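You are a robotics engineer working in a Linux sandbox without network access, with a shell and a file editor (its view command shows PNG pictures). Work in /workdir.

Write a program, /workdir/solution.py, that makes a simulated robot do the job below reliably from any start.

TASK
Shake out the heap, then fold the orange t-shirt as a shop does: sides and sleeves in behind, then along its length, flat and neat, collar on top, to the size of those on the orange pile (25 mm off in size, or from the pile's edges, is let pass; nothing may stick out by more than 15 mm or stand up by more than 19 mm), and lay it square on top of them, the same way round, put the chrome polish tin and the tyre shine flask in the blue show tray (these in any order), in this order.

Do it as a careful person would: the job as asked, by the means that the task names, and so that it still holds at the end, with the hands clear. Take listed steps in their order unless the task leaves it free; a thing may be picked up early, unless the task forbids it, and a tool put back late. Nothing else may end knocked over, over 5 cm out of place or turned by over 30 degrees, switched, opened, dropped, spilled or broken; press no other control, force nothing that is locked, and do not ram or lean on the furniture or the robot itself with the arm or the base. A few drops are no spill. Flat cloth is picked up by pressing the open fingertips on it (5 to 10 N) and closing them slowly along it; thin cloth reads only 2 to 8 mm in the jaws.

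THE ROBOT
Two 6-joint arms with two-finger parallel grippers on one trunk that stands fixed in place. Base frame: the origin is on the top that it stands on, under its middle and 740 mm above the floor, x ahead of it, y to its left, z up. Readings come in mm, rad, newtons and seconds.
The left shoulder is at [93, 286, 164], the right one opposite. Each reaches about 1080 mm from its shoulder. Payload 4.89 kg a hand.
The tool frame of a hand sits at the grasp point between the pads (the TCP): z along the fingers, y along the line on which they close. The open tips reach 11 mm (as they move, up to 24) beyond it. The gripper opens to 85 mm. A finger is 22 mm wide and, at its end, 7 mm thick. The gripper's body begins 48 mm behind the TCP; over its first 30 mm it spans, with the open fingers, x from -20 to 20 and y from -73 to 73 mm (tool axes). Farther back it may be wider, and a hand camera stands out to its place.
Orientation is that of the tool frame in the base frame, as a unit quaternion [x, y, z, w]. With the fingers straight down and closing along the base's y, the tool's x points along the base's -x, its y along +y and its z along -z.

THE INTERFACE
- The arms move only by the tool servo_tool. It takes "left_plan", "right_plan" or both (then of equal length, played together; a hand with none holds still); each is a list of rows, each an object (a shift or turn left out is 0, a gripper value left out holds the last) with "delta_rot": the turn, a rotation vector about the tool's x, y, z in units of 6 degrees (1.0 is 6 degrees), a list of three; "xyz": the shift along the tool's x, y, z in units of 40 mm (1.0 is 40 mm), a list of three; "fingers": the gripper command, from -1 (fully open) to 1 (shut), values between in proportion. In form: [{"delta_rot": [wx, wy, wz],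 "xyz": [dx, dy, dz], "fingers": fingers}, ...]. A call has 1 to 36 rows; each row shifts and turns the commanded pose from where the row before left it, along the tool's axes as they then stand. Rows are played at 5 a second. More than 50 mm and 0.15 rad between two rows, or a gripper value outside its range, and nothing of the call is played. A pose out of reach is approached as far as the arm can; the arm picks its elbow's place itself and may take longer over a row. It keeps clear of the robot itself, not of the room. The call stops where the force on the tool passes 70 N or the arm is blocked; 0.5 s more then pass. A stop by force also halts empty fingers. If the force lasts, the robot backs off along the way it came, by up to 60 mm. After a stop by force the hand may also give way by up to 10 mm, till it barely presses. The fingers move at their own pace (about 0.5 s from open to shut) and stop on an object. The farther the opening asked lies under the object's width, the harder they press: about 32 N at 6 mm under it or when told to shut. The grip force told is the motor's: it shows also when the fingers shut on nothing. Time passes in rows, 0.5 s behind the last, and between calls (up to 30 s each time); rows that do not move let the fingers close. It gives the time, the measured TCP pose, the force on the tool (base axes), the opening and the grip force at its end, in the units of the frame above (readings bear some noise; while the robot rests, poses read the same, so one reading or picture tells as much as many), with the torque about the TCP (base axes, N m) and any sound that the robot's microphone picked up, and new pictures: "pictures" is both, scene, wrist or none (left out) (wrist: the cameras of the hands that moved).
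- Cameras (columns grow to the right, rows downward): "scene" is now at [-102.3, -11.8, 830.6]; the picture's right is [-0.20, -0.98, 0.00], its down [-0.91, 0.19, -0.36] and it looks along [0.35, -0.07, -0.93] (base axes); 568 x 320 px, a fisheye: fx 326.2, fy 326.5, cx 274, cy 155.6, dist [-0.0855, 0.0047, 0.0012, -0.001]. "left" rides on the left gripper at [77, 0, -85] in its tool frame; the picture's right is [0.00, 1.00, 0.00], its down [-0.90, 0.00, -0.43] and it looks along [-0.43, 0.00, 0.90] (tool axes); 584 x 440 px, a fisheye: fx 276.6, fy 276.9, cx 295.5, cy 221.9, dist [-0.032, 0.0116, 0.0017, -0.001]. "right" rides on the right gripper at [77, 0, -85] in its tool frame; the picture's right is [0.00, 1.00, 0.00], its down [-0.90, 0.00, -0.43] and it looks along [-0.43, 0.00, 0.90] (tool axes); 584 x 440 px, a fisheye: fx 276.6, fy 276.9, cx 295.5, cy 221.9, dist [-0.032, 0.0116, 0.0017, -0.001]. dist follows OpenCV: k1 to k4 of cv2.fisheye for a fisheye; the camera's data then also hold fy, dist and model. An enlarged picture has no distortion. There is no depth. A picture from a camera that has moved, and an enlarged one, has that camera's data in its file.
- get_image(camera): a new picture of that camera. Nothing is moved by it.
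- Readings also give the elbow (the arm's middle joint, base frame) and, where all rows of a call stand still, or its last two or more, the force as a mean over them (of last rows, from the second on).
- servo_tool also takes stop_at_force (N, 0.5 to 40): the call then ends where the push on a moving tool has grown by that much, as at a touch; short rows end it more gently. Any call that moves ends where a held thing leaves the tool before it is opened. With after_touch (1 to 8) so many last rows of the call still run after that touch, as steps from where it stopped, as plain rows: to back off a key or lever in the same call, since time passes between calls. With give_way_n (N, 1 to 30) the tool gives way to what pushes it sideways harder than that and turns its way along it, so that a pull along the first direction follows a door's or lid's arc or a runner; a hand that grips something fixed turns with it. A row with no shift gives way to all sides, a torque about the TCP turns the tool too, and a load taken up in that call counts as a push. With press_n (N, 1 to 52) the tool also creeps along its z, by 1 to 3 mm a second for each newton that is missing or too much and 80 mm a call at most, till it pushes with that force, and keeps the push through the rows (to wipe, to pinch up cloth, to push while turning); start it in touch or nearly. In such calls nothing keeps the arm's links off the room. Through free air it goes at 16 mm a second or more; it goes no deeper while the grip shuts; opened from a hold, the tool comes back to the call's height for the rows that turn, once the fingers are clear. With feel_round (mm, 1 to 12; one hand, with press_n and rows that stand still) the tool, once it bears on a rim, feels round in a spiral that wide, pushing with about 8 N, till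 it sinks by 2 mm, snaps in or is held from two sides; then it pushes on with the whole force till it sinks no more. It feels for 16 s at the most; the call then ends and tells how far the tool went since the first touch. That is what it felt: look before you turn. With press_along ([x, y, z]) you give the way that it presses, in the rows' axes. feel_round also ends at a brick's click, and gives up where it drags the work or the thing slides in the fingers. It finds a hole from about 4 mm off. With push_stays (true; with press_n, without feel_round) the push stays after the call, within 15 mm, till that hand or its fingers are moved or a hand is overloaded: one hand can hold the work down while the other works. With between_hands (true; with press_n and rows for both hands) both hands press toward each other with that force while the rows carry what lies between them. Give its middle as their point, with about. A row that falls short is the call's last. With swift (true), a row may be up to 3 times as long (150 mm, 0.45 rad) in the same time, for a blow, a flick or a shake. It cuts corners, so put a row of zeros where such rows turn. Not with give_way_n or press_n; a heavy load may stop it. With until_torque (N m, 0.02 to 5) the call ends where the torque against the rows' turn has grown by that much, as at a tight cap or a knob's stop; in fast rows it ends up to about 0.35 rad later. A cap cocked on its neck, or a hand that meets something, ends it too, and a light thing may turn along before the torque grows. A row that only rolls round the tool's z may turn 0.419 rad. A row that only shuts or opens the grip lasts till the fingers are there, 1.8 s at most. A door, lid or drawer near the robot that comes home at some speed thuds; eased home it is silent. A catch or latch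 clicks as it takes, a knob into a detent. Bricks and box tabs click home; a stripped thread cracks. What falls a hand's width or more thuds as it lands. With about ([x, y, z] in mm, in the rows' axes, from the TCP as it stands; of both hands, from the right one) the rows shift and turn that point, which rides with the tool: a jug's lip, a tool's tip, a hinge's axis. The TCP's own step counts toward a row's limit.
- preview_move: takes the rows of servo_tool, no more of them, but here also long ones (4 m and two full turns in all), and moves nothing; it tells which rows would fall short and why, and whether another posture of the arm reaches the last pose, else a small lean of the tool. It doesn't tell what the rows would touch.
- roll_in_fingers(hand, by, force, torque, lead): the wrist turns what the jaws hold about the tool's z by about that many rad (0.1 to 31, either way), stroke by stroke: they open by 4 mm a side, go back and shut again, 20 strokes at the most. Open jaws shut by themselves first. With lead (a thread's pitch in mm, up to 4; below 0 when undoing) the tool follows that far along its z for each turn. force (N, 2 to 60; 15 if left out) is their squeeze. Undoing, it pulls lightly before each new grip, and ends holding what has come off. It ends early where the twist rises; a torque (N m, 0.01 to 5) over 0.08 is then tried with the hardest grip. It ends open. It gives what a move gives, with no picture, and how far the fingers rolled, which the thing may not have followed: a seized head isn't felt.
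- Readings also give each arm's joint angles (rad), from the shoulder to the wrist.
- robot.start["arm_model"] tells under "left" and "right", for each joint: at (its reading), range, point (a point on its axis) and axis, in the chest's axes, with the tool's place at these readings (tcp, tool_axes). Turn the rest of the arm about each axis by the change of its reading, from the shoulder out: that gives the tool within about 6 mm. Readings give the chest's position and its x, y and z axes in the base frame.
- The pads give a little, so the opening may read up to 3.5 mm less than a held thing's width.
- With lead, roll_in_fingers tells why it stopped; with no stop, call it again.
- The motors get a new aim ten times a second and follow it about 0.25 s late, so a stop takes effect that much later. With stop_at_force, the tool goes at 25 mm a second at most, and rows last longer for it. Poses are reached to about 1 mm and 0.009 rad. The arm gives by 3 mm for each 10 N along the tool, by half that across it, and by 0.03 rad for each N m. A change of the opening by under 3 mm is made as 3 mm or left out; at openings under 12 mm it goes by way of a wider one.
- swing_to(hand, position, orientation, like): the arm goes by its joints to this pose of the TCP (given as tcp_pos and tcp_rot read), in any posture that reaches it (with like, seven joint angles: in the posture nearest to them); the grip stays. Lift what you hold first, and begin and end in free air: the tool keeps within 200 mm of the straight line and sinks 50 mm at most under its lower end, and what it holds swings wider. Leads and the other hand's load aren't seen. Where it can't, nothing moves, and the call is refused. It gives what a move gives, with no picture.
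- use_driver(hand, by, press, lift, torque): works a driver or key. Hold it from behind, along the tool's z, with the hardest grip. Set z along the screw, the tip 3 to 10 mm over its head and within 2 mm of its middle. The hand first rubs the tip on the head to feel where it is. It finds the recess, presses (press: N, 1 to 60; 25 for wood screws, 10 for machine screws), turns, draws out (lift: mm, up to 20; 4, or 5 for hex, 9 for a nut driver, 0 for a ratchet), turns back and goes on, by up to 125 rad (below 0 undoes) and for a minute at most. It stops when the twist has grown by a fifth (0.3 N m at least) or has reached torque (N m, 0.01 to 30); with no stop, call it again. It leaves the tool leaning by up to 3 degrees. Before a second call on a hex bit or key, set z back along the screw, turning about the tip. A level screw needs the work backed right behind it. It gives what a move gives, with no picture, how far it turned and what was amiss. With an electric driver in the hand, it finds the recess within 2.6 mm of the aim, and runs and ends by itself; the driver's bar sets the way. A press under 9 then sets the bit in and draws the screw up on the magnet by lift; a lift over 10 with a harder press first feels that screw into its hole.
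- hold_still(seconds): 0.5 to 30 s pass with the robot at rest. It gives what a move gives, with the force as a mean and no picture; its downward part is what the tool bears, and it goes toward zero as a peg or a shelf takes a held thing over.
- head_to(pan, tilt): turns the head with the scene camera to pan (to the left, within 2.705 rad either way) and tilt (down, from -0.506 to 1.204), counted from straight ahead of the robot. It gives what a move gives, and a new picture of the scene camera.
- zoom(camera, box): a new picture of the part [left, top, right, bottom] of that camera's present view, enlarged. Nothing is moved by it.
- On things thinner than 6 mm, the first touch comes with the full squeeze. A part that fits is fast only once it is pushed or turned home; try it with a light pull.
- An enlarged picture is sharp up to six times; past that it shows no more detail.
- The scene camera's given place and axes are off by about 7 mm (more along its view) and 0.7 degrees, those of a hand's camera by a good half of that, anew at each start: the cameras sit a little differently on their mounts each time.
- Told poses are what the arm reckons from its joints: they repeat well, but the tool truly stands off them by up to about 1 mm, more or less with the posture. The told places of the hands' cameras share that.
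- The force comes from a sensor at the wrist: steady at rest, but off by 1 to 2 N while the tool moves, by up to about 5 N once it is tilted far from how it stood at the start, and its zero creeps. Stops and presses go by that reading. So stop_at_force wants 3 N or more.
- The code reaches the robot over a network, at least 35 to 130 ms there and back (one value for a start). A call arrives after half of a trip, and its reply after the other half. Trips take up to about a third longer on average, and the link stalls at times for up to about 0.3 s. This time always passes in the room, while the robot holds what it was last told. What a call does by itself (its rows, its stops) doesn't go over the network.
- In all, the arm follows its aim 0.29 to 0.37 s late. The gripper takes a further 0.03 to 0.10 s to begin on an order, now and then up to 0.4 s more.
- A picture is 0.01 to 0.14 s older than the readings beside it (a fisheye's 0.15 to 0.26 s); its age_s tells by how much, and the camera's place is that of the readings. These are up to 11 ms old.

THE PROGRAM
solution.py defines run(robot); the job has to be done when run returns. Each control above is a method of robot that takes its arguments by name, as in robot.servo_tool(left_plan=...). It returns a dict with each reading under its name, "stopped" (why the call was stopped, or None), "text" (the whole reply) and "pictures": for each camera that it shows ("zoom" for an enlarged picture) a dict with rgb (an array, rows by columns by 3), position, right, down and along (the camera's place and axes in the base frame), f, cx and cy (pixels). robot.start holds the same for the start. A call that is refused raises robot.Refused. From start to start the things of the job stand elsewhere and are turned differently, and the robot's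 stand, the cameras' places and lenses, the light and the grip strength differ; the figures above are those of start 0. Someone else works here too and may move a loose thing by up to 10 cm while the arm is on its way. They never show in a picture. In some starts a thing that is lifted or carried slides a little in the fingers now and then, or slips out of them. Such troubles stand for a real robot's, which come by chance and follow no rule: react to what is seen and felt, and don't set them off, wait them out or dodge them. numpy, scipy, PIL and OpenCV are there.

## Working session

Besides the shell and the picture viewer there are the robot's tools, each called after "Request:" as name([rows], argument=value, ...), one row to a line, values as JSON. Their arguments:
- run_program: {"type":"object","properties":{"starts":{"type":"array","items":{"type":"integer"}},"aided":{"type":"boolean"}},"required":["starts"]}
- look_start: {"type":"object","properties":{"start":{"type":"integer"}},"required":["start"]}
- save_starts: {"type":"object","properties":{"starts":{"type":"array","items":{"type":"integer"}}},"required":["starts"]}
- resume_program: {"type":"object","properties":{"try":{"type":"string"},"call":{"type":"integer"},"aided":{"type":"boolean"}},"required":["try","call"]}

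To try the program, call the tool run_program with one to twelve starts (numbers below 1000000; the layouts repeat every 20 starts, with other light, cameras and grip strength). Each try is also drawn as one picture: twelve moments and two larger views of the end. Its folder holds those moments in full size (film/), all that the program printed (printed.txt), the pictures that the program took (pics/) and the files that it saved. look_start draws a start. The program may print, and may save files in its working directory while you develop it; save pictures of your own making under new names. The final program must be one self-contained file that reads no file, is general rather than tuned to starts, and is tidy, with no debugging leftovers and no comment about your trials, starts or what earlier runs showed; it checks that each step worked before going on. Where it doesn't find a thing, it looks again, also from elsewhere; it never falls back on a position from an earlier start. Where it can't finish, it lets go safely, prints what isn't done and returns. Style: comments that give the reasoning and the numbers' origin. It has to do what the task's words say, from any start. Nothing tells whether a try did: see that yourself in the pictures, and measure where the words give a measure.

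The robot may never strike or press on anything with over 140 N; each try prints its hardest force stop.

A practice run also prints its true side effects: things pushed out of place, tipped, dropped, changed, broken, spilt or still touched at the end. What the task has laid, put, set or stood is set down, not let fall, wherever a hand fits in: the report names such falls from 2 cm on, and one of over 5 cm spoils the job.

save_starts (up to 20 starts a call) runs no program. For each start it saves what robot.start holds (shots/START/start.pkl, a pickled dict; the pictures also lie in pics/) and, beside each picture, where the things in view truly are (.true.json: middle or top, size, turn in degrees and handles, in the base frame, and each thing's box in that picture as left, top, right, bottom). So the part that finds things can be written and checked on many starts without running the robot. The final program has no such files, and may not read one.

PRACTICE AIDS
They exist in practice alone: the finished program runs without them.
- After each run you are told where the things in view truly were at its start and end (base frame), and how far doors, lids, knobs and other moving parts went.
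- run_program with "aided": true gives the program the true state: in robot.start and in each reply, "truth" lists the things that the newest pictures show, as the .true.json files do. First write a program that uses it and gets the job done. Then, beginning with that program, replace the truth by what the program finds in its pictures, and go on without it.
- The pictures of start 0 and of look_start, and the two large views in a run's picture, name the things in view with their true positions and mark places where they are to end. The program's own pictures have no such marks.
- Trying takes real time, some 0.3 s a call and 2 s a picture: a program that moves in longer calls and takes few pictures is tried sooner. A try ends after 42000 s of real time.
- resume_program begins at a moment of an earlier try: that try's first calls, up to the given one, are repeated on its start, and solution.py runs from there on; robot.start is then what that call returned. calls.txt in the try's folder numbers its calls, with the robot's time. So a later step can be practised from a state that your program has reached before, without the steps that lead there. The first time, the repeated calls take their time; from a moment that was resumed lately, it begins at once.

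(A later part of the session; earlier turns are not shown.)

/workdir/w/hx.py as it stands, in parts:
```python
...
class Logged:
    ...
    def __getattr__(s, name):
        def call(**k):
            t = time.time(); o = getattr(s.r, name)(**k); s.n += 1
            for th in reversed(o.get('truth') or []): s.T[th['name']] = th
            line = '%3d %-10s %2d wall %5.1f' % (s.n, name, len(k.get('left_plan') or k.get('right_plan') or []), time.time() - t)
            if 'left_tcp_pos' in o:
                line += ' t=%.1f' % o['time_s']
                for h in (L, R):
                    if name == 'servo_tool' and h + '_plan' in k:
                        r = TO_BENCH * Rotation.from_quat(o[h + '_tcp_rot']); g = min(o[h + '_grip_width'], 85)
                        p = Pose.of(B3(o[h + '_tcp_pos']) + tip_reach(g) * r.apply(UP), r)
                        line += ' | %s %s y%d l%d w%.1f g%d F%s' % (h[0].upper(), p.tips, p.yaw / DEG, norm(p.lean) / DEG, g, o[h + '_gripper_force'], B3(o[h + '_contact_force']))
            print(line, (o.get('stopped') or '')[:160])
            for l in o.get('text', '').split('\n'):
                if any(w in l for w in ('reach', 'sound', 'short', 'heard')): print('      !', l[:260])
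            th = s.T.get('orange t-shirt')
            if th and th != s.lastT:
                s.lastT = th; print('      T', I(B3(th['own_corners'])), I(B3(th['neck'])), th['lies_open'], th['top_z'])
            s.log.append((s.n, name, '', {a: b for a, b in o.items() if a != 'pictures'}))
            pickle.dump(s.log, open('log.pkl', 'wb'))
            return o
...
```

View /workdir/w/t1.png

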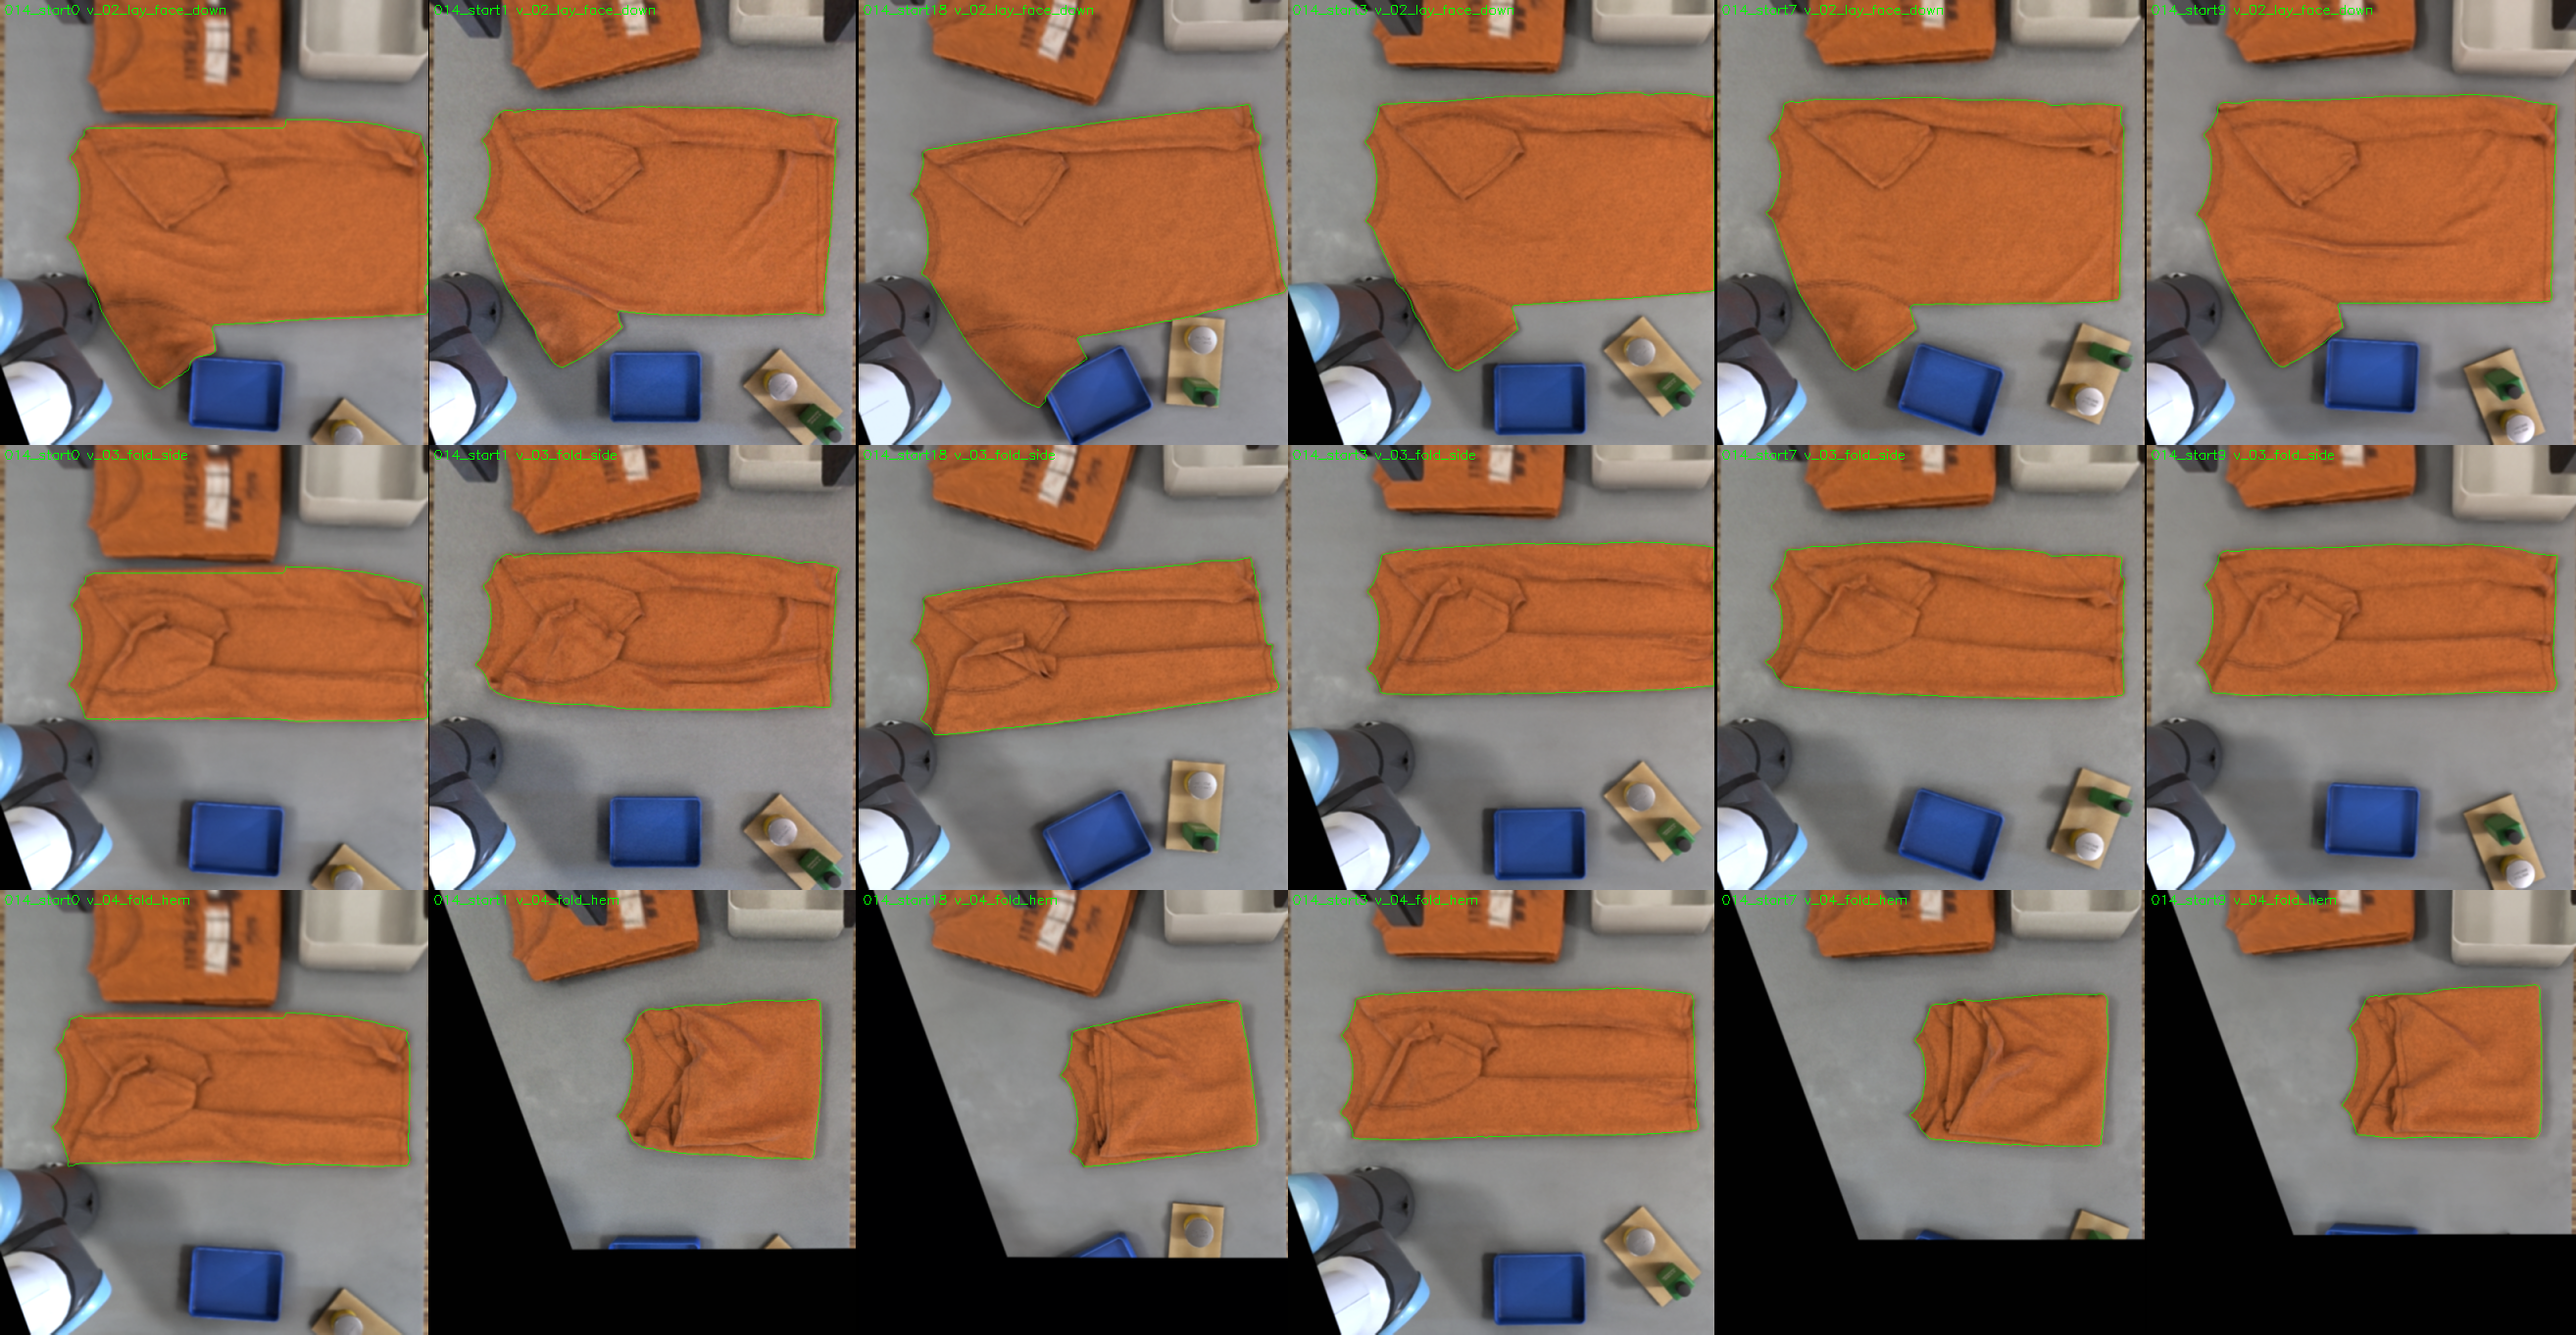

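View /workdir/w/t2.png

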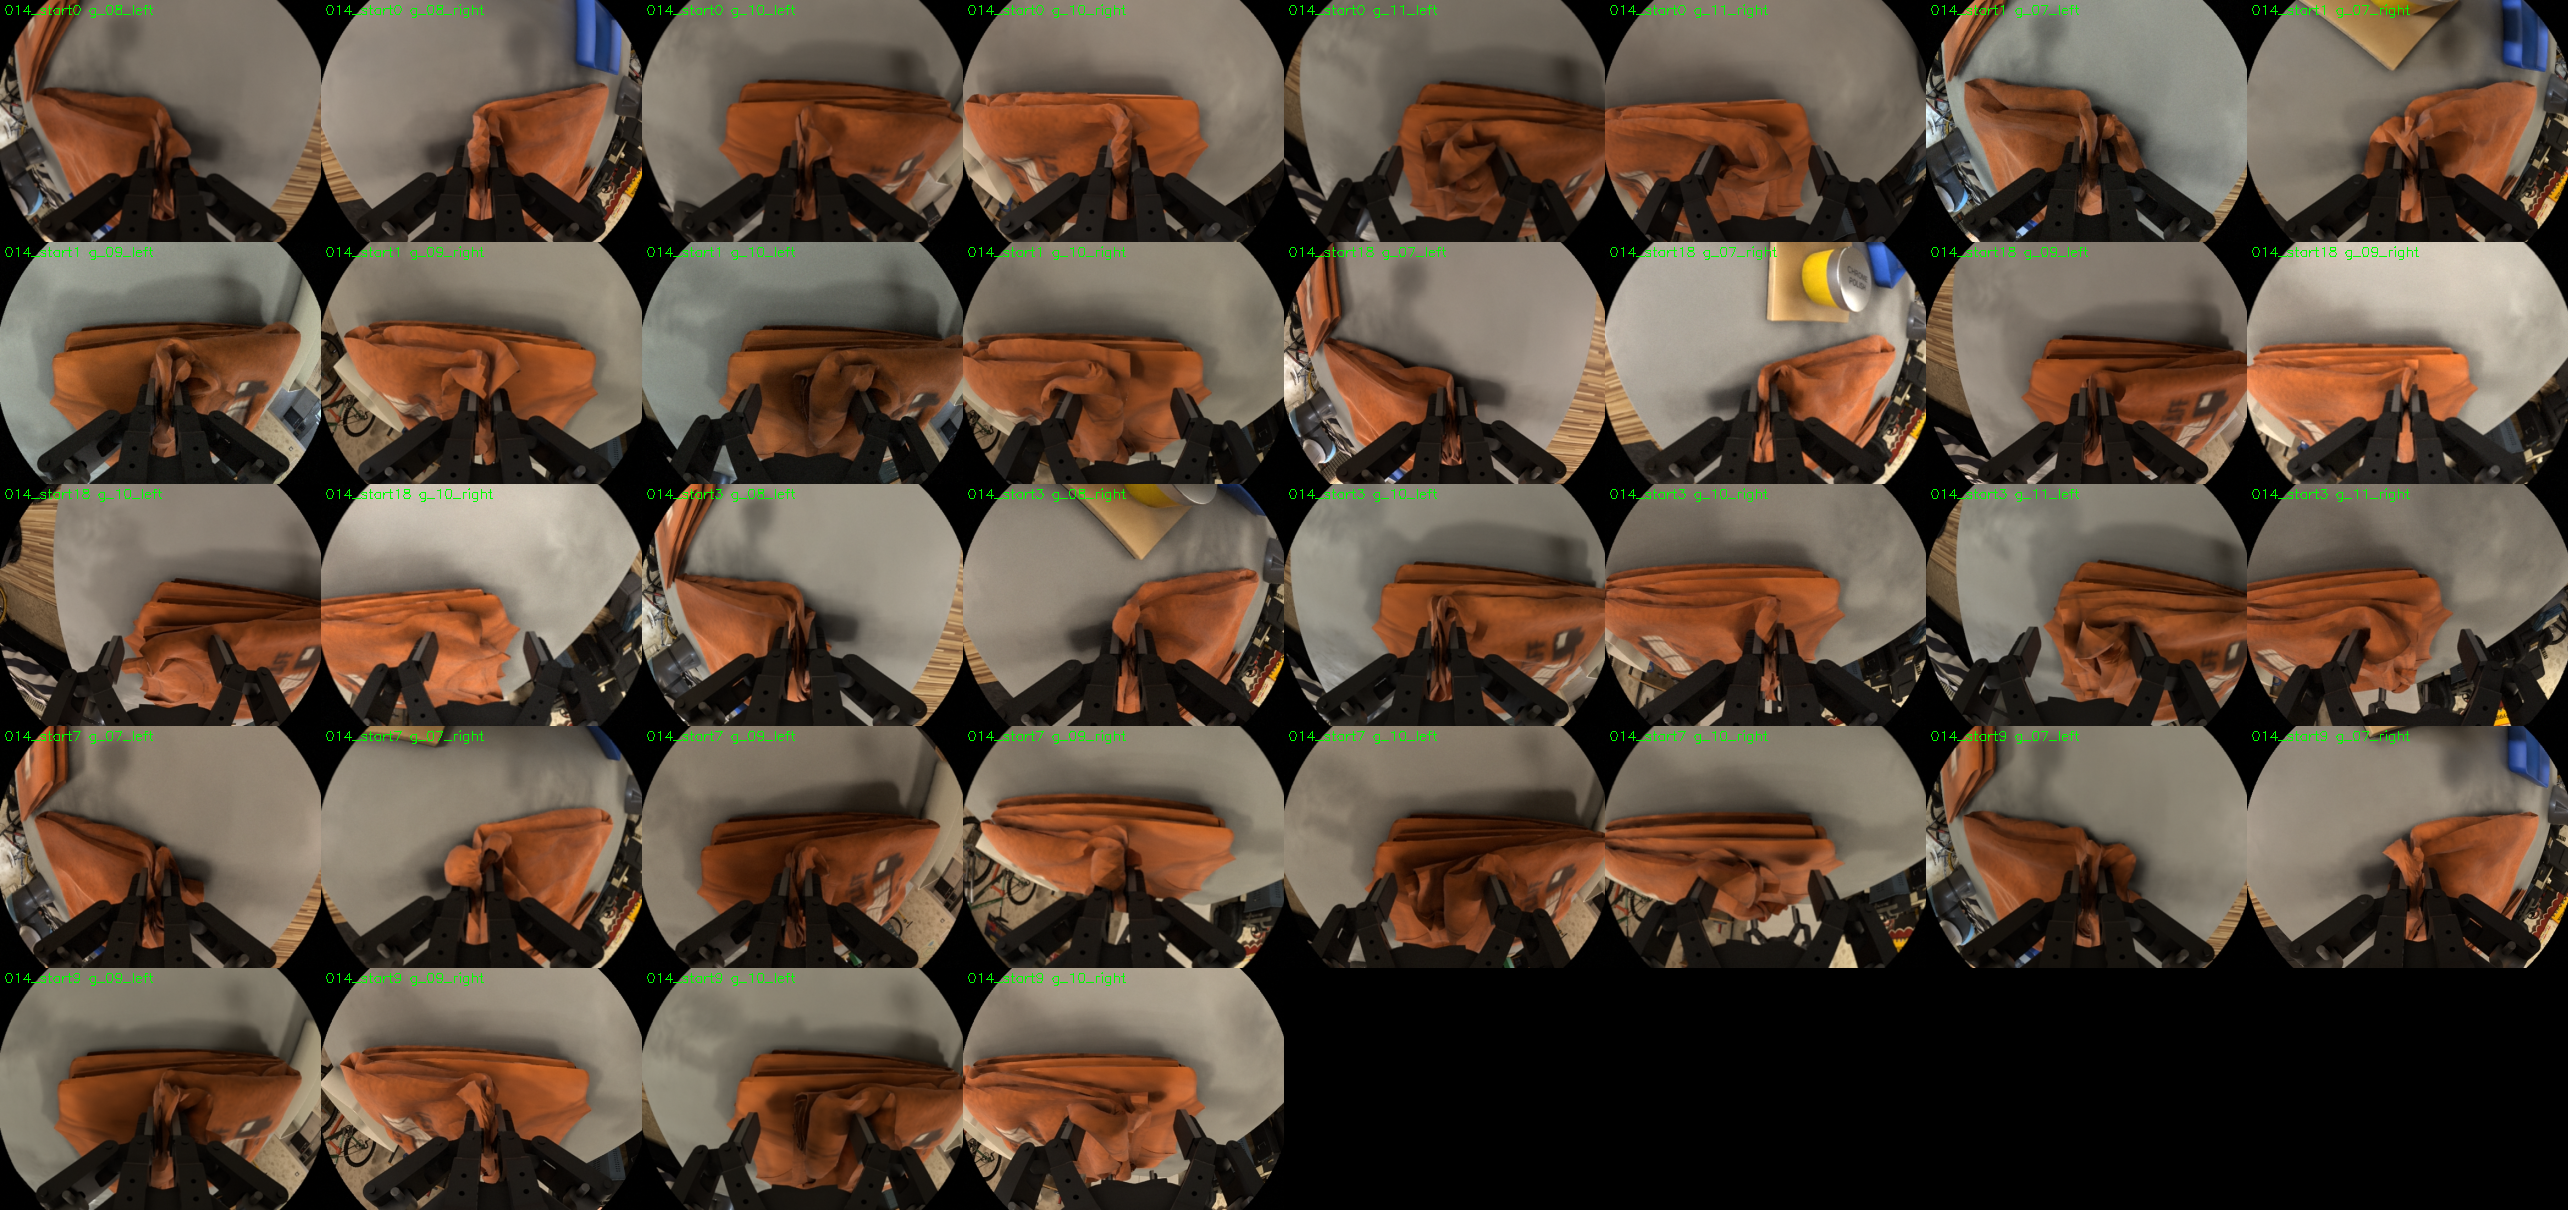

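```bash
cd /workdir; for s in 014_start0 014_start1 014_start18 014_start3 014_start7 014_start9 013_start1 013_start7 013_start16; do echo $s; tac runs/$s/log.txt | awk '{print} /== fold_hem/{exit}' | tac | grep -v -E 'hold_still|zoom ' | awk '/== find_shirt/{exit} {print}' | sed -e 's/servo_tool/s/; s/  */ /g; s/\.[0-9]\([] ,]\)/\1/g' | cut -c1-190 | awk 'NR!=2'; done
```

```text
014_start0
== fold_hem (Blob(Box([558. -73] 0.0deg 294x682) area 184830 fill 0.92), Box([555 -73] -0.5deg 277x681)) min 18.7
 55 s 2 wall 6 t=111 | L [ 649 -411. 3] y179 l6 w54 g0 F[0 1 3] | R [ 457 -410 3] y0 l6 w54 g0 F[-1 0 3] 
 T [[595, -388, 16], [482, -407, 20], [595, 110, 26], [511, 101, 5]] [557, 247, 2] 0.54 38.0
 56 s 7 wall 99 t=118 | L [ 649 -386. 3] y179 l26 w6 g3 F[ 1 -1 4. ] | R [ 456 -386 3] y0 l27 w3 g32 F[-0 0 3] 
 T [[590, -378, 15], [481, -389, 31], [604, 110, 25], [511, 95, 5]] [557, 245, 2] 0.54 37.0
 57 s 26 wall 78 t=124 | L [652 -88. 93] y179 l19 w35 g0 F[-1 0 -1] | R [459 -85 92] y0 l19 w35 g0 F[ 0 -0 -0] 
 T [[576, -126, 12], [485, -78, 8], [601, -163, 17], [501, -185, 5]] [547, -35, 2] 0 46.0
014_start1
== fold_hem (Blob(Box([ 584 -119. ] -1.3deg 303x688) area 192384 fill 0.92), Box([ 585 -115] -1.4deg 290x682)) min 15.5
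 47 s 2 wall 7 t=104 | L [ 680 -461 3] y178 l6 w54 g0 F[0. 0 2] | R [ 474 -449 3] y-1 l6 w54 g0 F[0 0 2. ] 
 T [[632, -454, 8], [539, -434, 19], [613, 66, 19], [540, 43, 6]] [589, 207, 2] 0.56 41.0
 48 s 7 wall 117 t=112 | L [ 680 -437 3] y178 l27 w2 g6 F[2. 0 2] | R [ 474 -425 3] y-1 l27 w4 g5 F[ 0 -1 2. ] 
 T [[635, -448, 5], [537, -429, 16], [613, 66, 19], [540, 43, 6]] [589, 207, 2] 0.55 41.0
 49 s 27 wall 80 t=118 | L [ 686 -130 92. ] y178 l30 w35 g0 F[-0 -1. 0] | R [ 482 -133 94] y-1 l29 w35 g0 F[ 1 1 -0] 
 T [[641, -161, 16], [499, -153, 9], [601, -205, 18], [528, -228, 5]] [578, -63, 2] 0.32 51.0
014_start18
== fold_hem (Blob(Box([ 557 -121] 7.4deg 280x687) area 179309 fill 0.93), Box([ 555 -117] 6.8deg 272x675)) min 15.0
 47 s 2 wall 8 t=97 | L [ 687 -431 3] y-173 l6 w54 g0 F[-0 0 2] | R [ 502 -468 4] y6 l6 w54 g1 F[-2 -0 6. ] 
 T [[640, -441, 18], [550, -465, 20], [544, 30, 37], [518, 35, 5]] [496, 197, 2] 0.53 37.0
 48 s 7 wall 120 t=104 | L [ 685 -408 4] y-173 l26 w6 g4 F[1 1 5] | R [ 499 -443 4] y6 l27 w4 g40 F[ 0 -0 2] 
 T [[633, -425, 27], [547, -461, 21], [545, 26, 37], [516, 33, 5]] [496, 196, 2] 0.52 37.0
 49 s 26 wall 101 t=110 | L [ 650 -124 93] y-173 l29 w34 g0 F[-1 -1 0] | R [ 462. -133 93] y6 l29 w35 g0 F[0 0 0. ] 
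 T [[607, -119, 6], [498, -123, 11], [568, -252, 34], [540, -247, 5]] [515, -86, 2] 0.29 47.0
014_start3
== fold_hem (Blob(Box([609 -19] 1.4deg 285x683) area 184745 fill 0.95), Box([607 -17] 1.0deg 278x678)) min 19.0
 56 s 2 wall 5 t=113 | L [ 711 -352 2] y-179 l6 w54 g0 F[-0 0 2] | R [ 517. -358 4] y0 l6 w54 g0 F[-0 0 3. ] 
 T [[670, -346, 25], [566, -356, 15], [657, 162, 20], [567, 150, 5]] [591, 300, 2] 0.53 31.0
 57 s 7 wall 96 t=121 | L [ 710 -327 3] y-178 l27 w3 g42 F[1 0 3] | R [ 515 -334 4] y1 l27 w7 g8 F[ 1. -2 5] 
 T [[661, -333, 27], [570, -351, 21], [657, 161, 20], [566, 148, 5]] [591, 300, 2] 0.53 30.0
 58 s 26 wall 70 t=127 | L [705 -30 93] y-178 l8 w35 g0 F[-0 0 -0] | R [509 -30 91] y1 l8 w35 g0 F[-0 0 -0] 
 T [[657, -19, 6], [560, -23, 7], [670, -113, 13], [572, -135, 4]] [598, 18, 2] 0.28 49.0
014_start7
== fold_hem (Blob(Box([ 605 -117] -1.9deg 295x687) area 186525 fill 0.92), Box([ 602 -115] -2.1deg 281x682)) min 16.5
 47 s 2 wall 6 t=106 | L [ 689. -451 3] y177 l6 w54 g0 F[0 0 2] | R [ 492 -455 4] y-1 l6 w54 g0 F[-0 0 4. ] 
 T [[636, -445, 16], [525, -445, 19], [663, 57, 19], [582, 23, 5]] [593, 201, 2] 0.54 32.0
 48 s 7 wall 121 t=114 | L [ 689 -428 3] y177 l27 w4 g8 F[0 0 2] | R [ 492 -431. 4] y-2 l27 w4 g10 F[1 0 1] 
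 T [[635, -441, 18], [541, -445, 19], [663, 56, 19], [581, 21, 5]] [593, 200, 2] 0.53 32.0
 49 s 26 wall 73 t=120 | L [ 701 -127 92] y177 l25 w35 g0 F[-0 -0 -0] | R [ 503 -110 94] y-1 l25 w34 g0 F[-0 -1. 0] 
 T [[689, -135, 11], [530, -122, 10], [650, -211, 16], [567, -249, 5]] [578, -70, 2] 0 59.0
014_start9
== fold_hem (Blob(Box([ 605 -118] 0.0deg 289x688) area 186365 fill 0.94), Box([ 603 -116] 0.4deg 280x684)) min 17.1
 48 s 2 wall 9 t=110 | L [ 703 -460 4. ] y-179 l6 w54 g0 F[-0 0 5] | R [ 508. -457 3] y0 l6 w54 g0 F[0 0 3] 
 T [[651, -446, 14], [563, -438, 20], [650, 78, 17], [549, 49, 7]] [594, 204, 2] 0.54 29.0
 49 s 7 wall 49 t=113 | L [ 703 -435 3] y-179 l27 w2 g33 F[ 0 -1 2] | R [ 507 -433. 3. ] y0 l26 w3 g34 F[ 0 -0 3. ] 
 T [[654, -443, 20], [581, -440, 16], [650, 76, 16], [549, 45, 7]] [593, 202, 2] 0.53 32.0
 50 s 27 wall 84 t=119 | L [ 701 -131 92] y-179 l30 w35 g0 F[-0 -1 0] | R [ 503 -137 94] y0 l30 w35 g0 F[-0 -0 -1] 
 T [[653, -151, 14], [530, -172, 9], [653, -199, 14], [552, -228, 5]] [598, -72, 2] 0.31 45.0
013_start1
== fold_hem (Blob(Box([ 587 -113] -0.8deg 289x681) area 181971 fill 0.92), Box([ 583 -112] -1.6deg 276x677)) min 28.0
 54 s 2 wall 16 t=103 | L [ 671 -450 3] y178 l6 w54 g0 F[0 0 1] | R [ 477 -450 3] y-1 l6 w54 g0 F[-0 0 3] 
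 T [[615, -445, 16], [526, -440, 22], [565, 62, 14], [545, 46, 5]] [578, 206, 2] 0.52 41.0
 55 s 7 wall 87 t=106 | L [ 671 -426 2] y178 l27 w3 g21 F[0 1 3] | R [ 479 -424 4] y-1 l27 w3 g18 F[-0 -0 5] 
 T [[615, -445, 16], [541, -443, 21], [564, 61, 14], [544, 45, 5]] [578, 206, 2] 0.52 41.0
 56 s 7 wall 85 t=109 | L [ 663 -662. 164] y178 l21 w3 g21 F[-0 -0 -0] | R [ 472. -660 163] y-1 l15 w3 g17 F[ 1 1 -0] 
 T [[605, -668, 177], [535, -657, 175], [560, -232, 15], [540, -246, 5]] [574, -83, 2] 0.46 187.0
 T [[605, -668, 177], [535, -657, 175], [560, -232, 15], [540, -246, 5]] [574, -83, 2] 0.47 186.0
 58 s 19 wall 139 t=113 | L [ 682. -137 93] y178 l29 w34 g0 F[-0 -0 0] | R [ 487 -128. 96] y-1 l29 w35 g0 F[ 1 0 -0] 
 T [[635, -126, 7], [511, -141, 10], [561, -230, 14], [540, -245, 5]] [574, -83, 2] 0.28 48.0
013_start7
== fold_hem (Blob(Box([ 607 -126] -1.1deg 287x687) area 183300 fill 0.93), Box([ 605 -119] -1.4deg 277x674)) min 24.6
 54 s 2 wall 15 t=101 | L [ 693 -452 3] y178 l6 w54 g0 F[-0 1 3] | R [ 500 -462 4] y-1 l6 w54 g0 F[-1 0 3] 
 T [[637, -452, 8], [508, -454, 18], [597, 45, 32], [569, 42, 5]] [593, 197, 2] 0.54 57.0
 55 s 7 wall 252 t=108 | L [ 694 -428 4. ] y178 l27 w4 g5 F[-0 -0 4] | R [ 500 -438. 4] y-1 l26 w4 g6 F[1 0 3] 
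 T [[633, -445, 17], [511, -448, 23], [598, 43, 32], [569, 41, 5]] [594, 197, 2] 0.52 57.0
 56 s 8 wall 73 t=111 | L [ 686 -662 162] y178 l23 w3 g36 F[-0 -0 -0] | R [ 494 -671 161] y-1 l14 w4 g6 F[-0. -0 -0] 
 T [[624, -660, 171], [508, -666, 182], [611, -235, 30], [576, -247, 5]] [602, -91, 2] 0.48 184.0
 T [[624, -660, 171], [508, -666, 182], [611, -235, 29], [576, -247, 5]] [602, -91, 2] 0.48 184.0
 58 s 19 wall 145 t=116 | L [ 701 -149 94] y178 l29 w35 g0 F[-0. -1. -0] | R [ 509 -130 92] y-1 l29 w34 g0 F[-0 -1 1] 
 T [[642, -154, 8], [534, -134, 13], [611, -229, 19], [576, -247, 5]] [602, -91, 2] 0 49.0
013_start16
== fold_hem (Blob(Box([ 549 -116] -3.8deg 289x691) area 185033 fill 0.93), Box([ 547 -108] -3.9deg 280x676)) min 28.0
 55 s 2 wall 17 t=101 | L [ 623 -442 3] y176 l6 w54 g0 F[-1 0 5] | R [ 425 -451 4] y-3 l6 w54 g0 F[-1 0 5] 
 T [[595, -448, 22], [453, -455, 16], [601, 45, 32], [525, 46, 6]] [544, 211, 2] 0.54 34.0
 56 s 7 wall 92 t=104 | L [ 624 -418 4] y175 l26 w4 g34 F[ 1 -0 6] | R [ 428 -427. 4] y-3 l27 w3 g35 F[0 0 5] 
 T [[600, -429, 36], [456, -445, 24], [600, 44, 32], [525, 45, 6]] [544, 211, 2] 0.53 36.0
 57 s 7 wall 78 t=106 | L [ 609 -651 162] y176 l16 w4 g33 F[-1 0 -0] | R [ 411 -661 164] y-3 l15 w3 g35 F[ 0. 0 -0] 
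 T [[585, -642, 191], [442, -657, 189], [583, -245, 32], [508, -246, 6]] [528, -79, 2] 0.48 191.0
 T [[585, -642, 191], [443, -658, 189], [583, -245, 32], [508, -246, 6]] [528, -79, 2] 0.48 191.0
 59 s 19 wall 144 t=111 | L [ 644. -148 92] y176 l25 w35 g0 F[-1 0 0] | R [ 448 -111 95] y-3 l25 w35 g0 F[-0 0 -1. ] 
 T [[619, -128, 8], [475, -99, 9], [585, -239, 27], [508, -244, 5]] [528, -79, 2] 0.29 56.0
```

```bash
cd /workdir; cat w/st.py; python3 w/st.py '014_*/st_*stack*'
```

```text
import sys,glob,pickle,os
sys.path.insert(0,'/workdir/w')
from geo import tile
import numpy as np, cv2
def pix(P,pts):
    d=(pts-P['position'])@P['axes'].T
    return (P['centre']+P['f']*d[...,:2]/np.maximum(d[...,2:],1)).astype(np.float32)
def height(two,half=(210,240),cell=2,zs=np.arange(-6,125,1.0),sig=4):
    c=(two[0]['position'][:2]+two[1]['position'][:2])/2
    # centre on orange
    def sample(P,g,z): return cv2.remap(P['rgb'],pix(P,np.dstack([g,np.full(g.shape[:2],z)])),None,cv2.INTER_LINEAR).astype(np.float32)
    c=c+np.array([60.,0])
    g=np.stack(np.meshgrid(np.arange(-half[0],half[0],cell)+c[0],np.arange(-half[1],half[1],cell)+c[1]),-1)
    cost=[];rg=[]
    for z in zs:
        a,b=[sample(P,g,z) for P in two]
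        rg.append((a+b)/2)
        f=[]
        for x in (a,b):
            x=np.log(x+4); x=cv2.GaussianBlur(x,(0,0),0.7); x=x-cv2.GaussianBlur(x,(0,0),6); f.append(x)
        num=cv2.GaussianBlur((f[0]*f[1]).sum(-1),(0,0),sig); den=np.sqrt(cv2.GaussianBlur((f[0]**2).sum(-1),(0,0),sig)*cv2.GaussianBlur((f[1]**2).sum(-1),(0,0),sig))+1e-5
        cost.append(1-num/den)
    cost=np.array(cost)
    # semi-global smoothing
    def sweep(C):
        out=np.zeros_like(C); prev=C[:,0].copy(); out[:,0]=prev
        for i in range(1,C.shape[1]):
            m=prev.min(0); up=np.vstack([prev[1:],prev[-1:]]); dn=np.vstack([prev[:1],prev[:-1]])
            up2=np.vstack([prev[2:],prev[-2:]]); dn2=np.vstack([prev[:2],prev[:-2]])
            prev=C[:,i]+np.minimum(np.minimum(prev,np.minimum(np.minimum(up,dn)+0.05,np.minimum(up2,dn2)+0.12)),m+1.5)-m; out[:,i]=prev
        return out
    S=sweep(cost)+sweep(cost[:,::-1])[:,::-1]; T=cost.transpose(0,2,1); S+=(sweep(T)+sweep(T[:,::-1])[:,::-1]).transpose(0,2,1)
    k=S.argmin(0); H=zs[k]; rgb=np.take_along_axis(np.array(rg),k[None,:,:,None],0)[0]
    return g,H,rgb
if __name__=='__main__':
    ims=[];hs=[]
    for f in sorted(glob.glob('/workdir/runs/'+sys.argv[1])):
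        two=pickle.load(open(f,'rb')); strip='side' in f
        g,H,rgb=height(two,(210,370) if strip else (210,240))
        o=((rgb[...,1]/(rgb[...,0]+1))<0.62); o=cv2.morphologyEx(np.uint8(o),cv2.MORPH_OPEN,np.ones((5,5))); n,l,s,_=cv2.connectedComponentsWithStats(o); o=np.uint8(l==1+np.argmax(s[1:,4]))
        cs,_=cv2.findContours(o,0,1); o=cv2.drawContours(o,cs,-1,1,-1); oe=cv2.erode(o,np.ones((7,7)))>0
        base=39 if 'stack' in f else 0
        print(f.split('/')[3],os.path.basename(f),'pct 10/50/75/90/98/max',np.percentile(H[oe]-base,[10,50,75,90,98,100]).round())
        col=cv2.applyColorMap(np.uint8(np.clip((H-base)/60,0,1)*255),cv2.COLORMAP_TURBO); col[o==0]//=4
        im=np.ascontiguousarray(np.uint8(np.clip(rgb*1.2,0,255))[:,:,::-1].transpose(1,0,2)[::-1,::-1]); col=np.ascontiguousarray(col.transpose(1,0,2)[::-1,::-1])
        both=cv2.resize(np.vstack([im,col]),None,fx=1.25,fy=1.25); cv2.putText(both,f.split('/')[3][4:]+' '+os.path.basename(f)[:-4],(4,14),0,0.45,(0,255,0),1)
        ims.append(both)
    cv2.imwrite('/workdir/w/t.png',tile(ims,int(os.environ.get('COLS',6))))
014_start0 st_12_stack.pkl pct 10/50/75/90/98/max [10. 23. 30. 36. 41. 44.]
014_start1 st_11_stack.pkl pct 10/50/75/90/98/max [ 6. 22. 32. 38. 43. 79.]
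014_start18 st_11_stack.pkl pct 10/50/75/90/98/max [10. 26. 32. 37. 41. 43.]
014_start3 st_12_stack.pkl pct 10/50/75/90/98/max [11. 22. 27. 31. 35. 45.]
014_start7 st_11_stack.pkl pct 10/50/75/90/98/max [12. 26. 32. 37. 42. 62.]
014_start9 st_11_stack.pkl pct 10/50/75/90/98/max [19. 28. 34. 39. 42. 43.]
```

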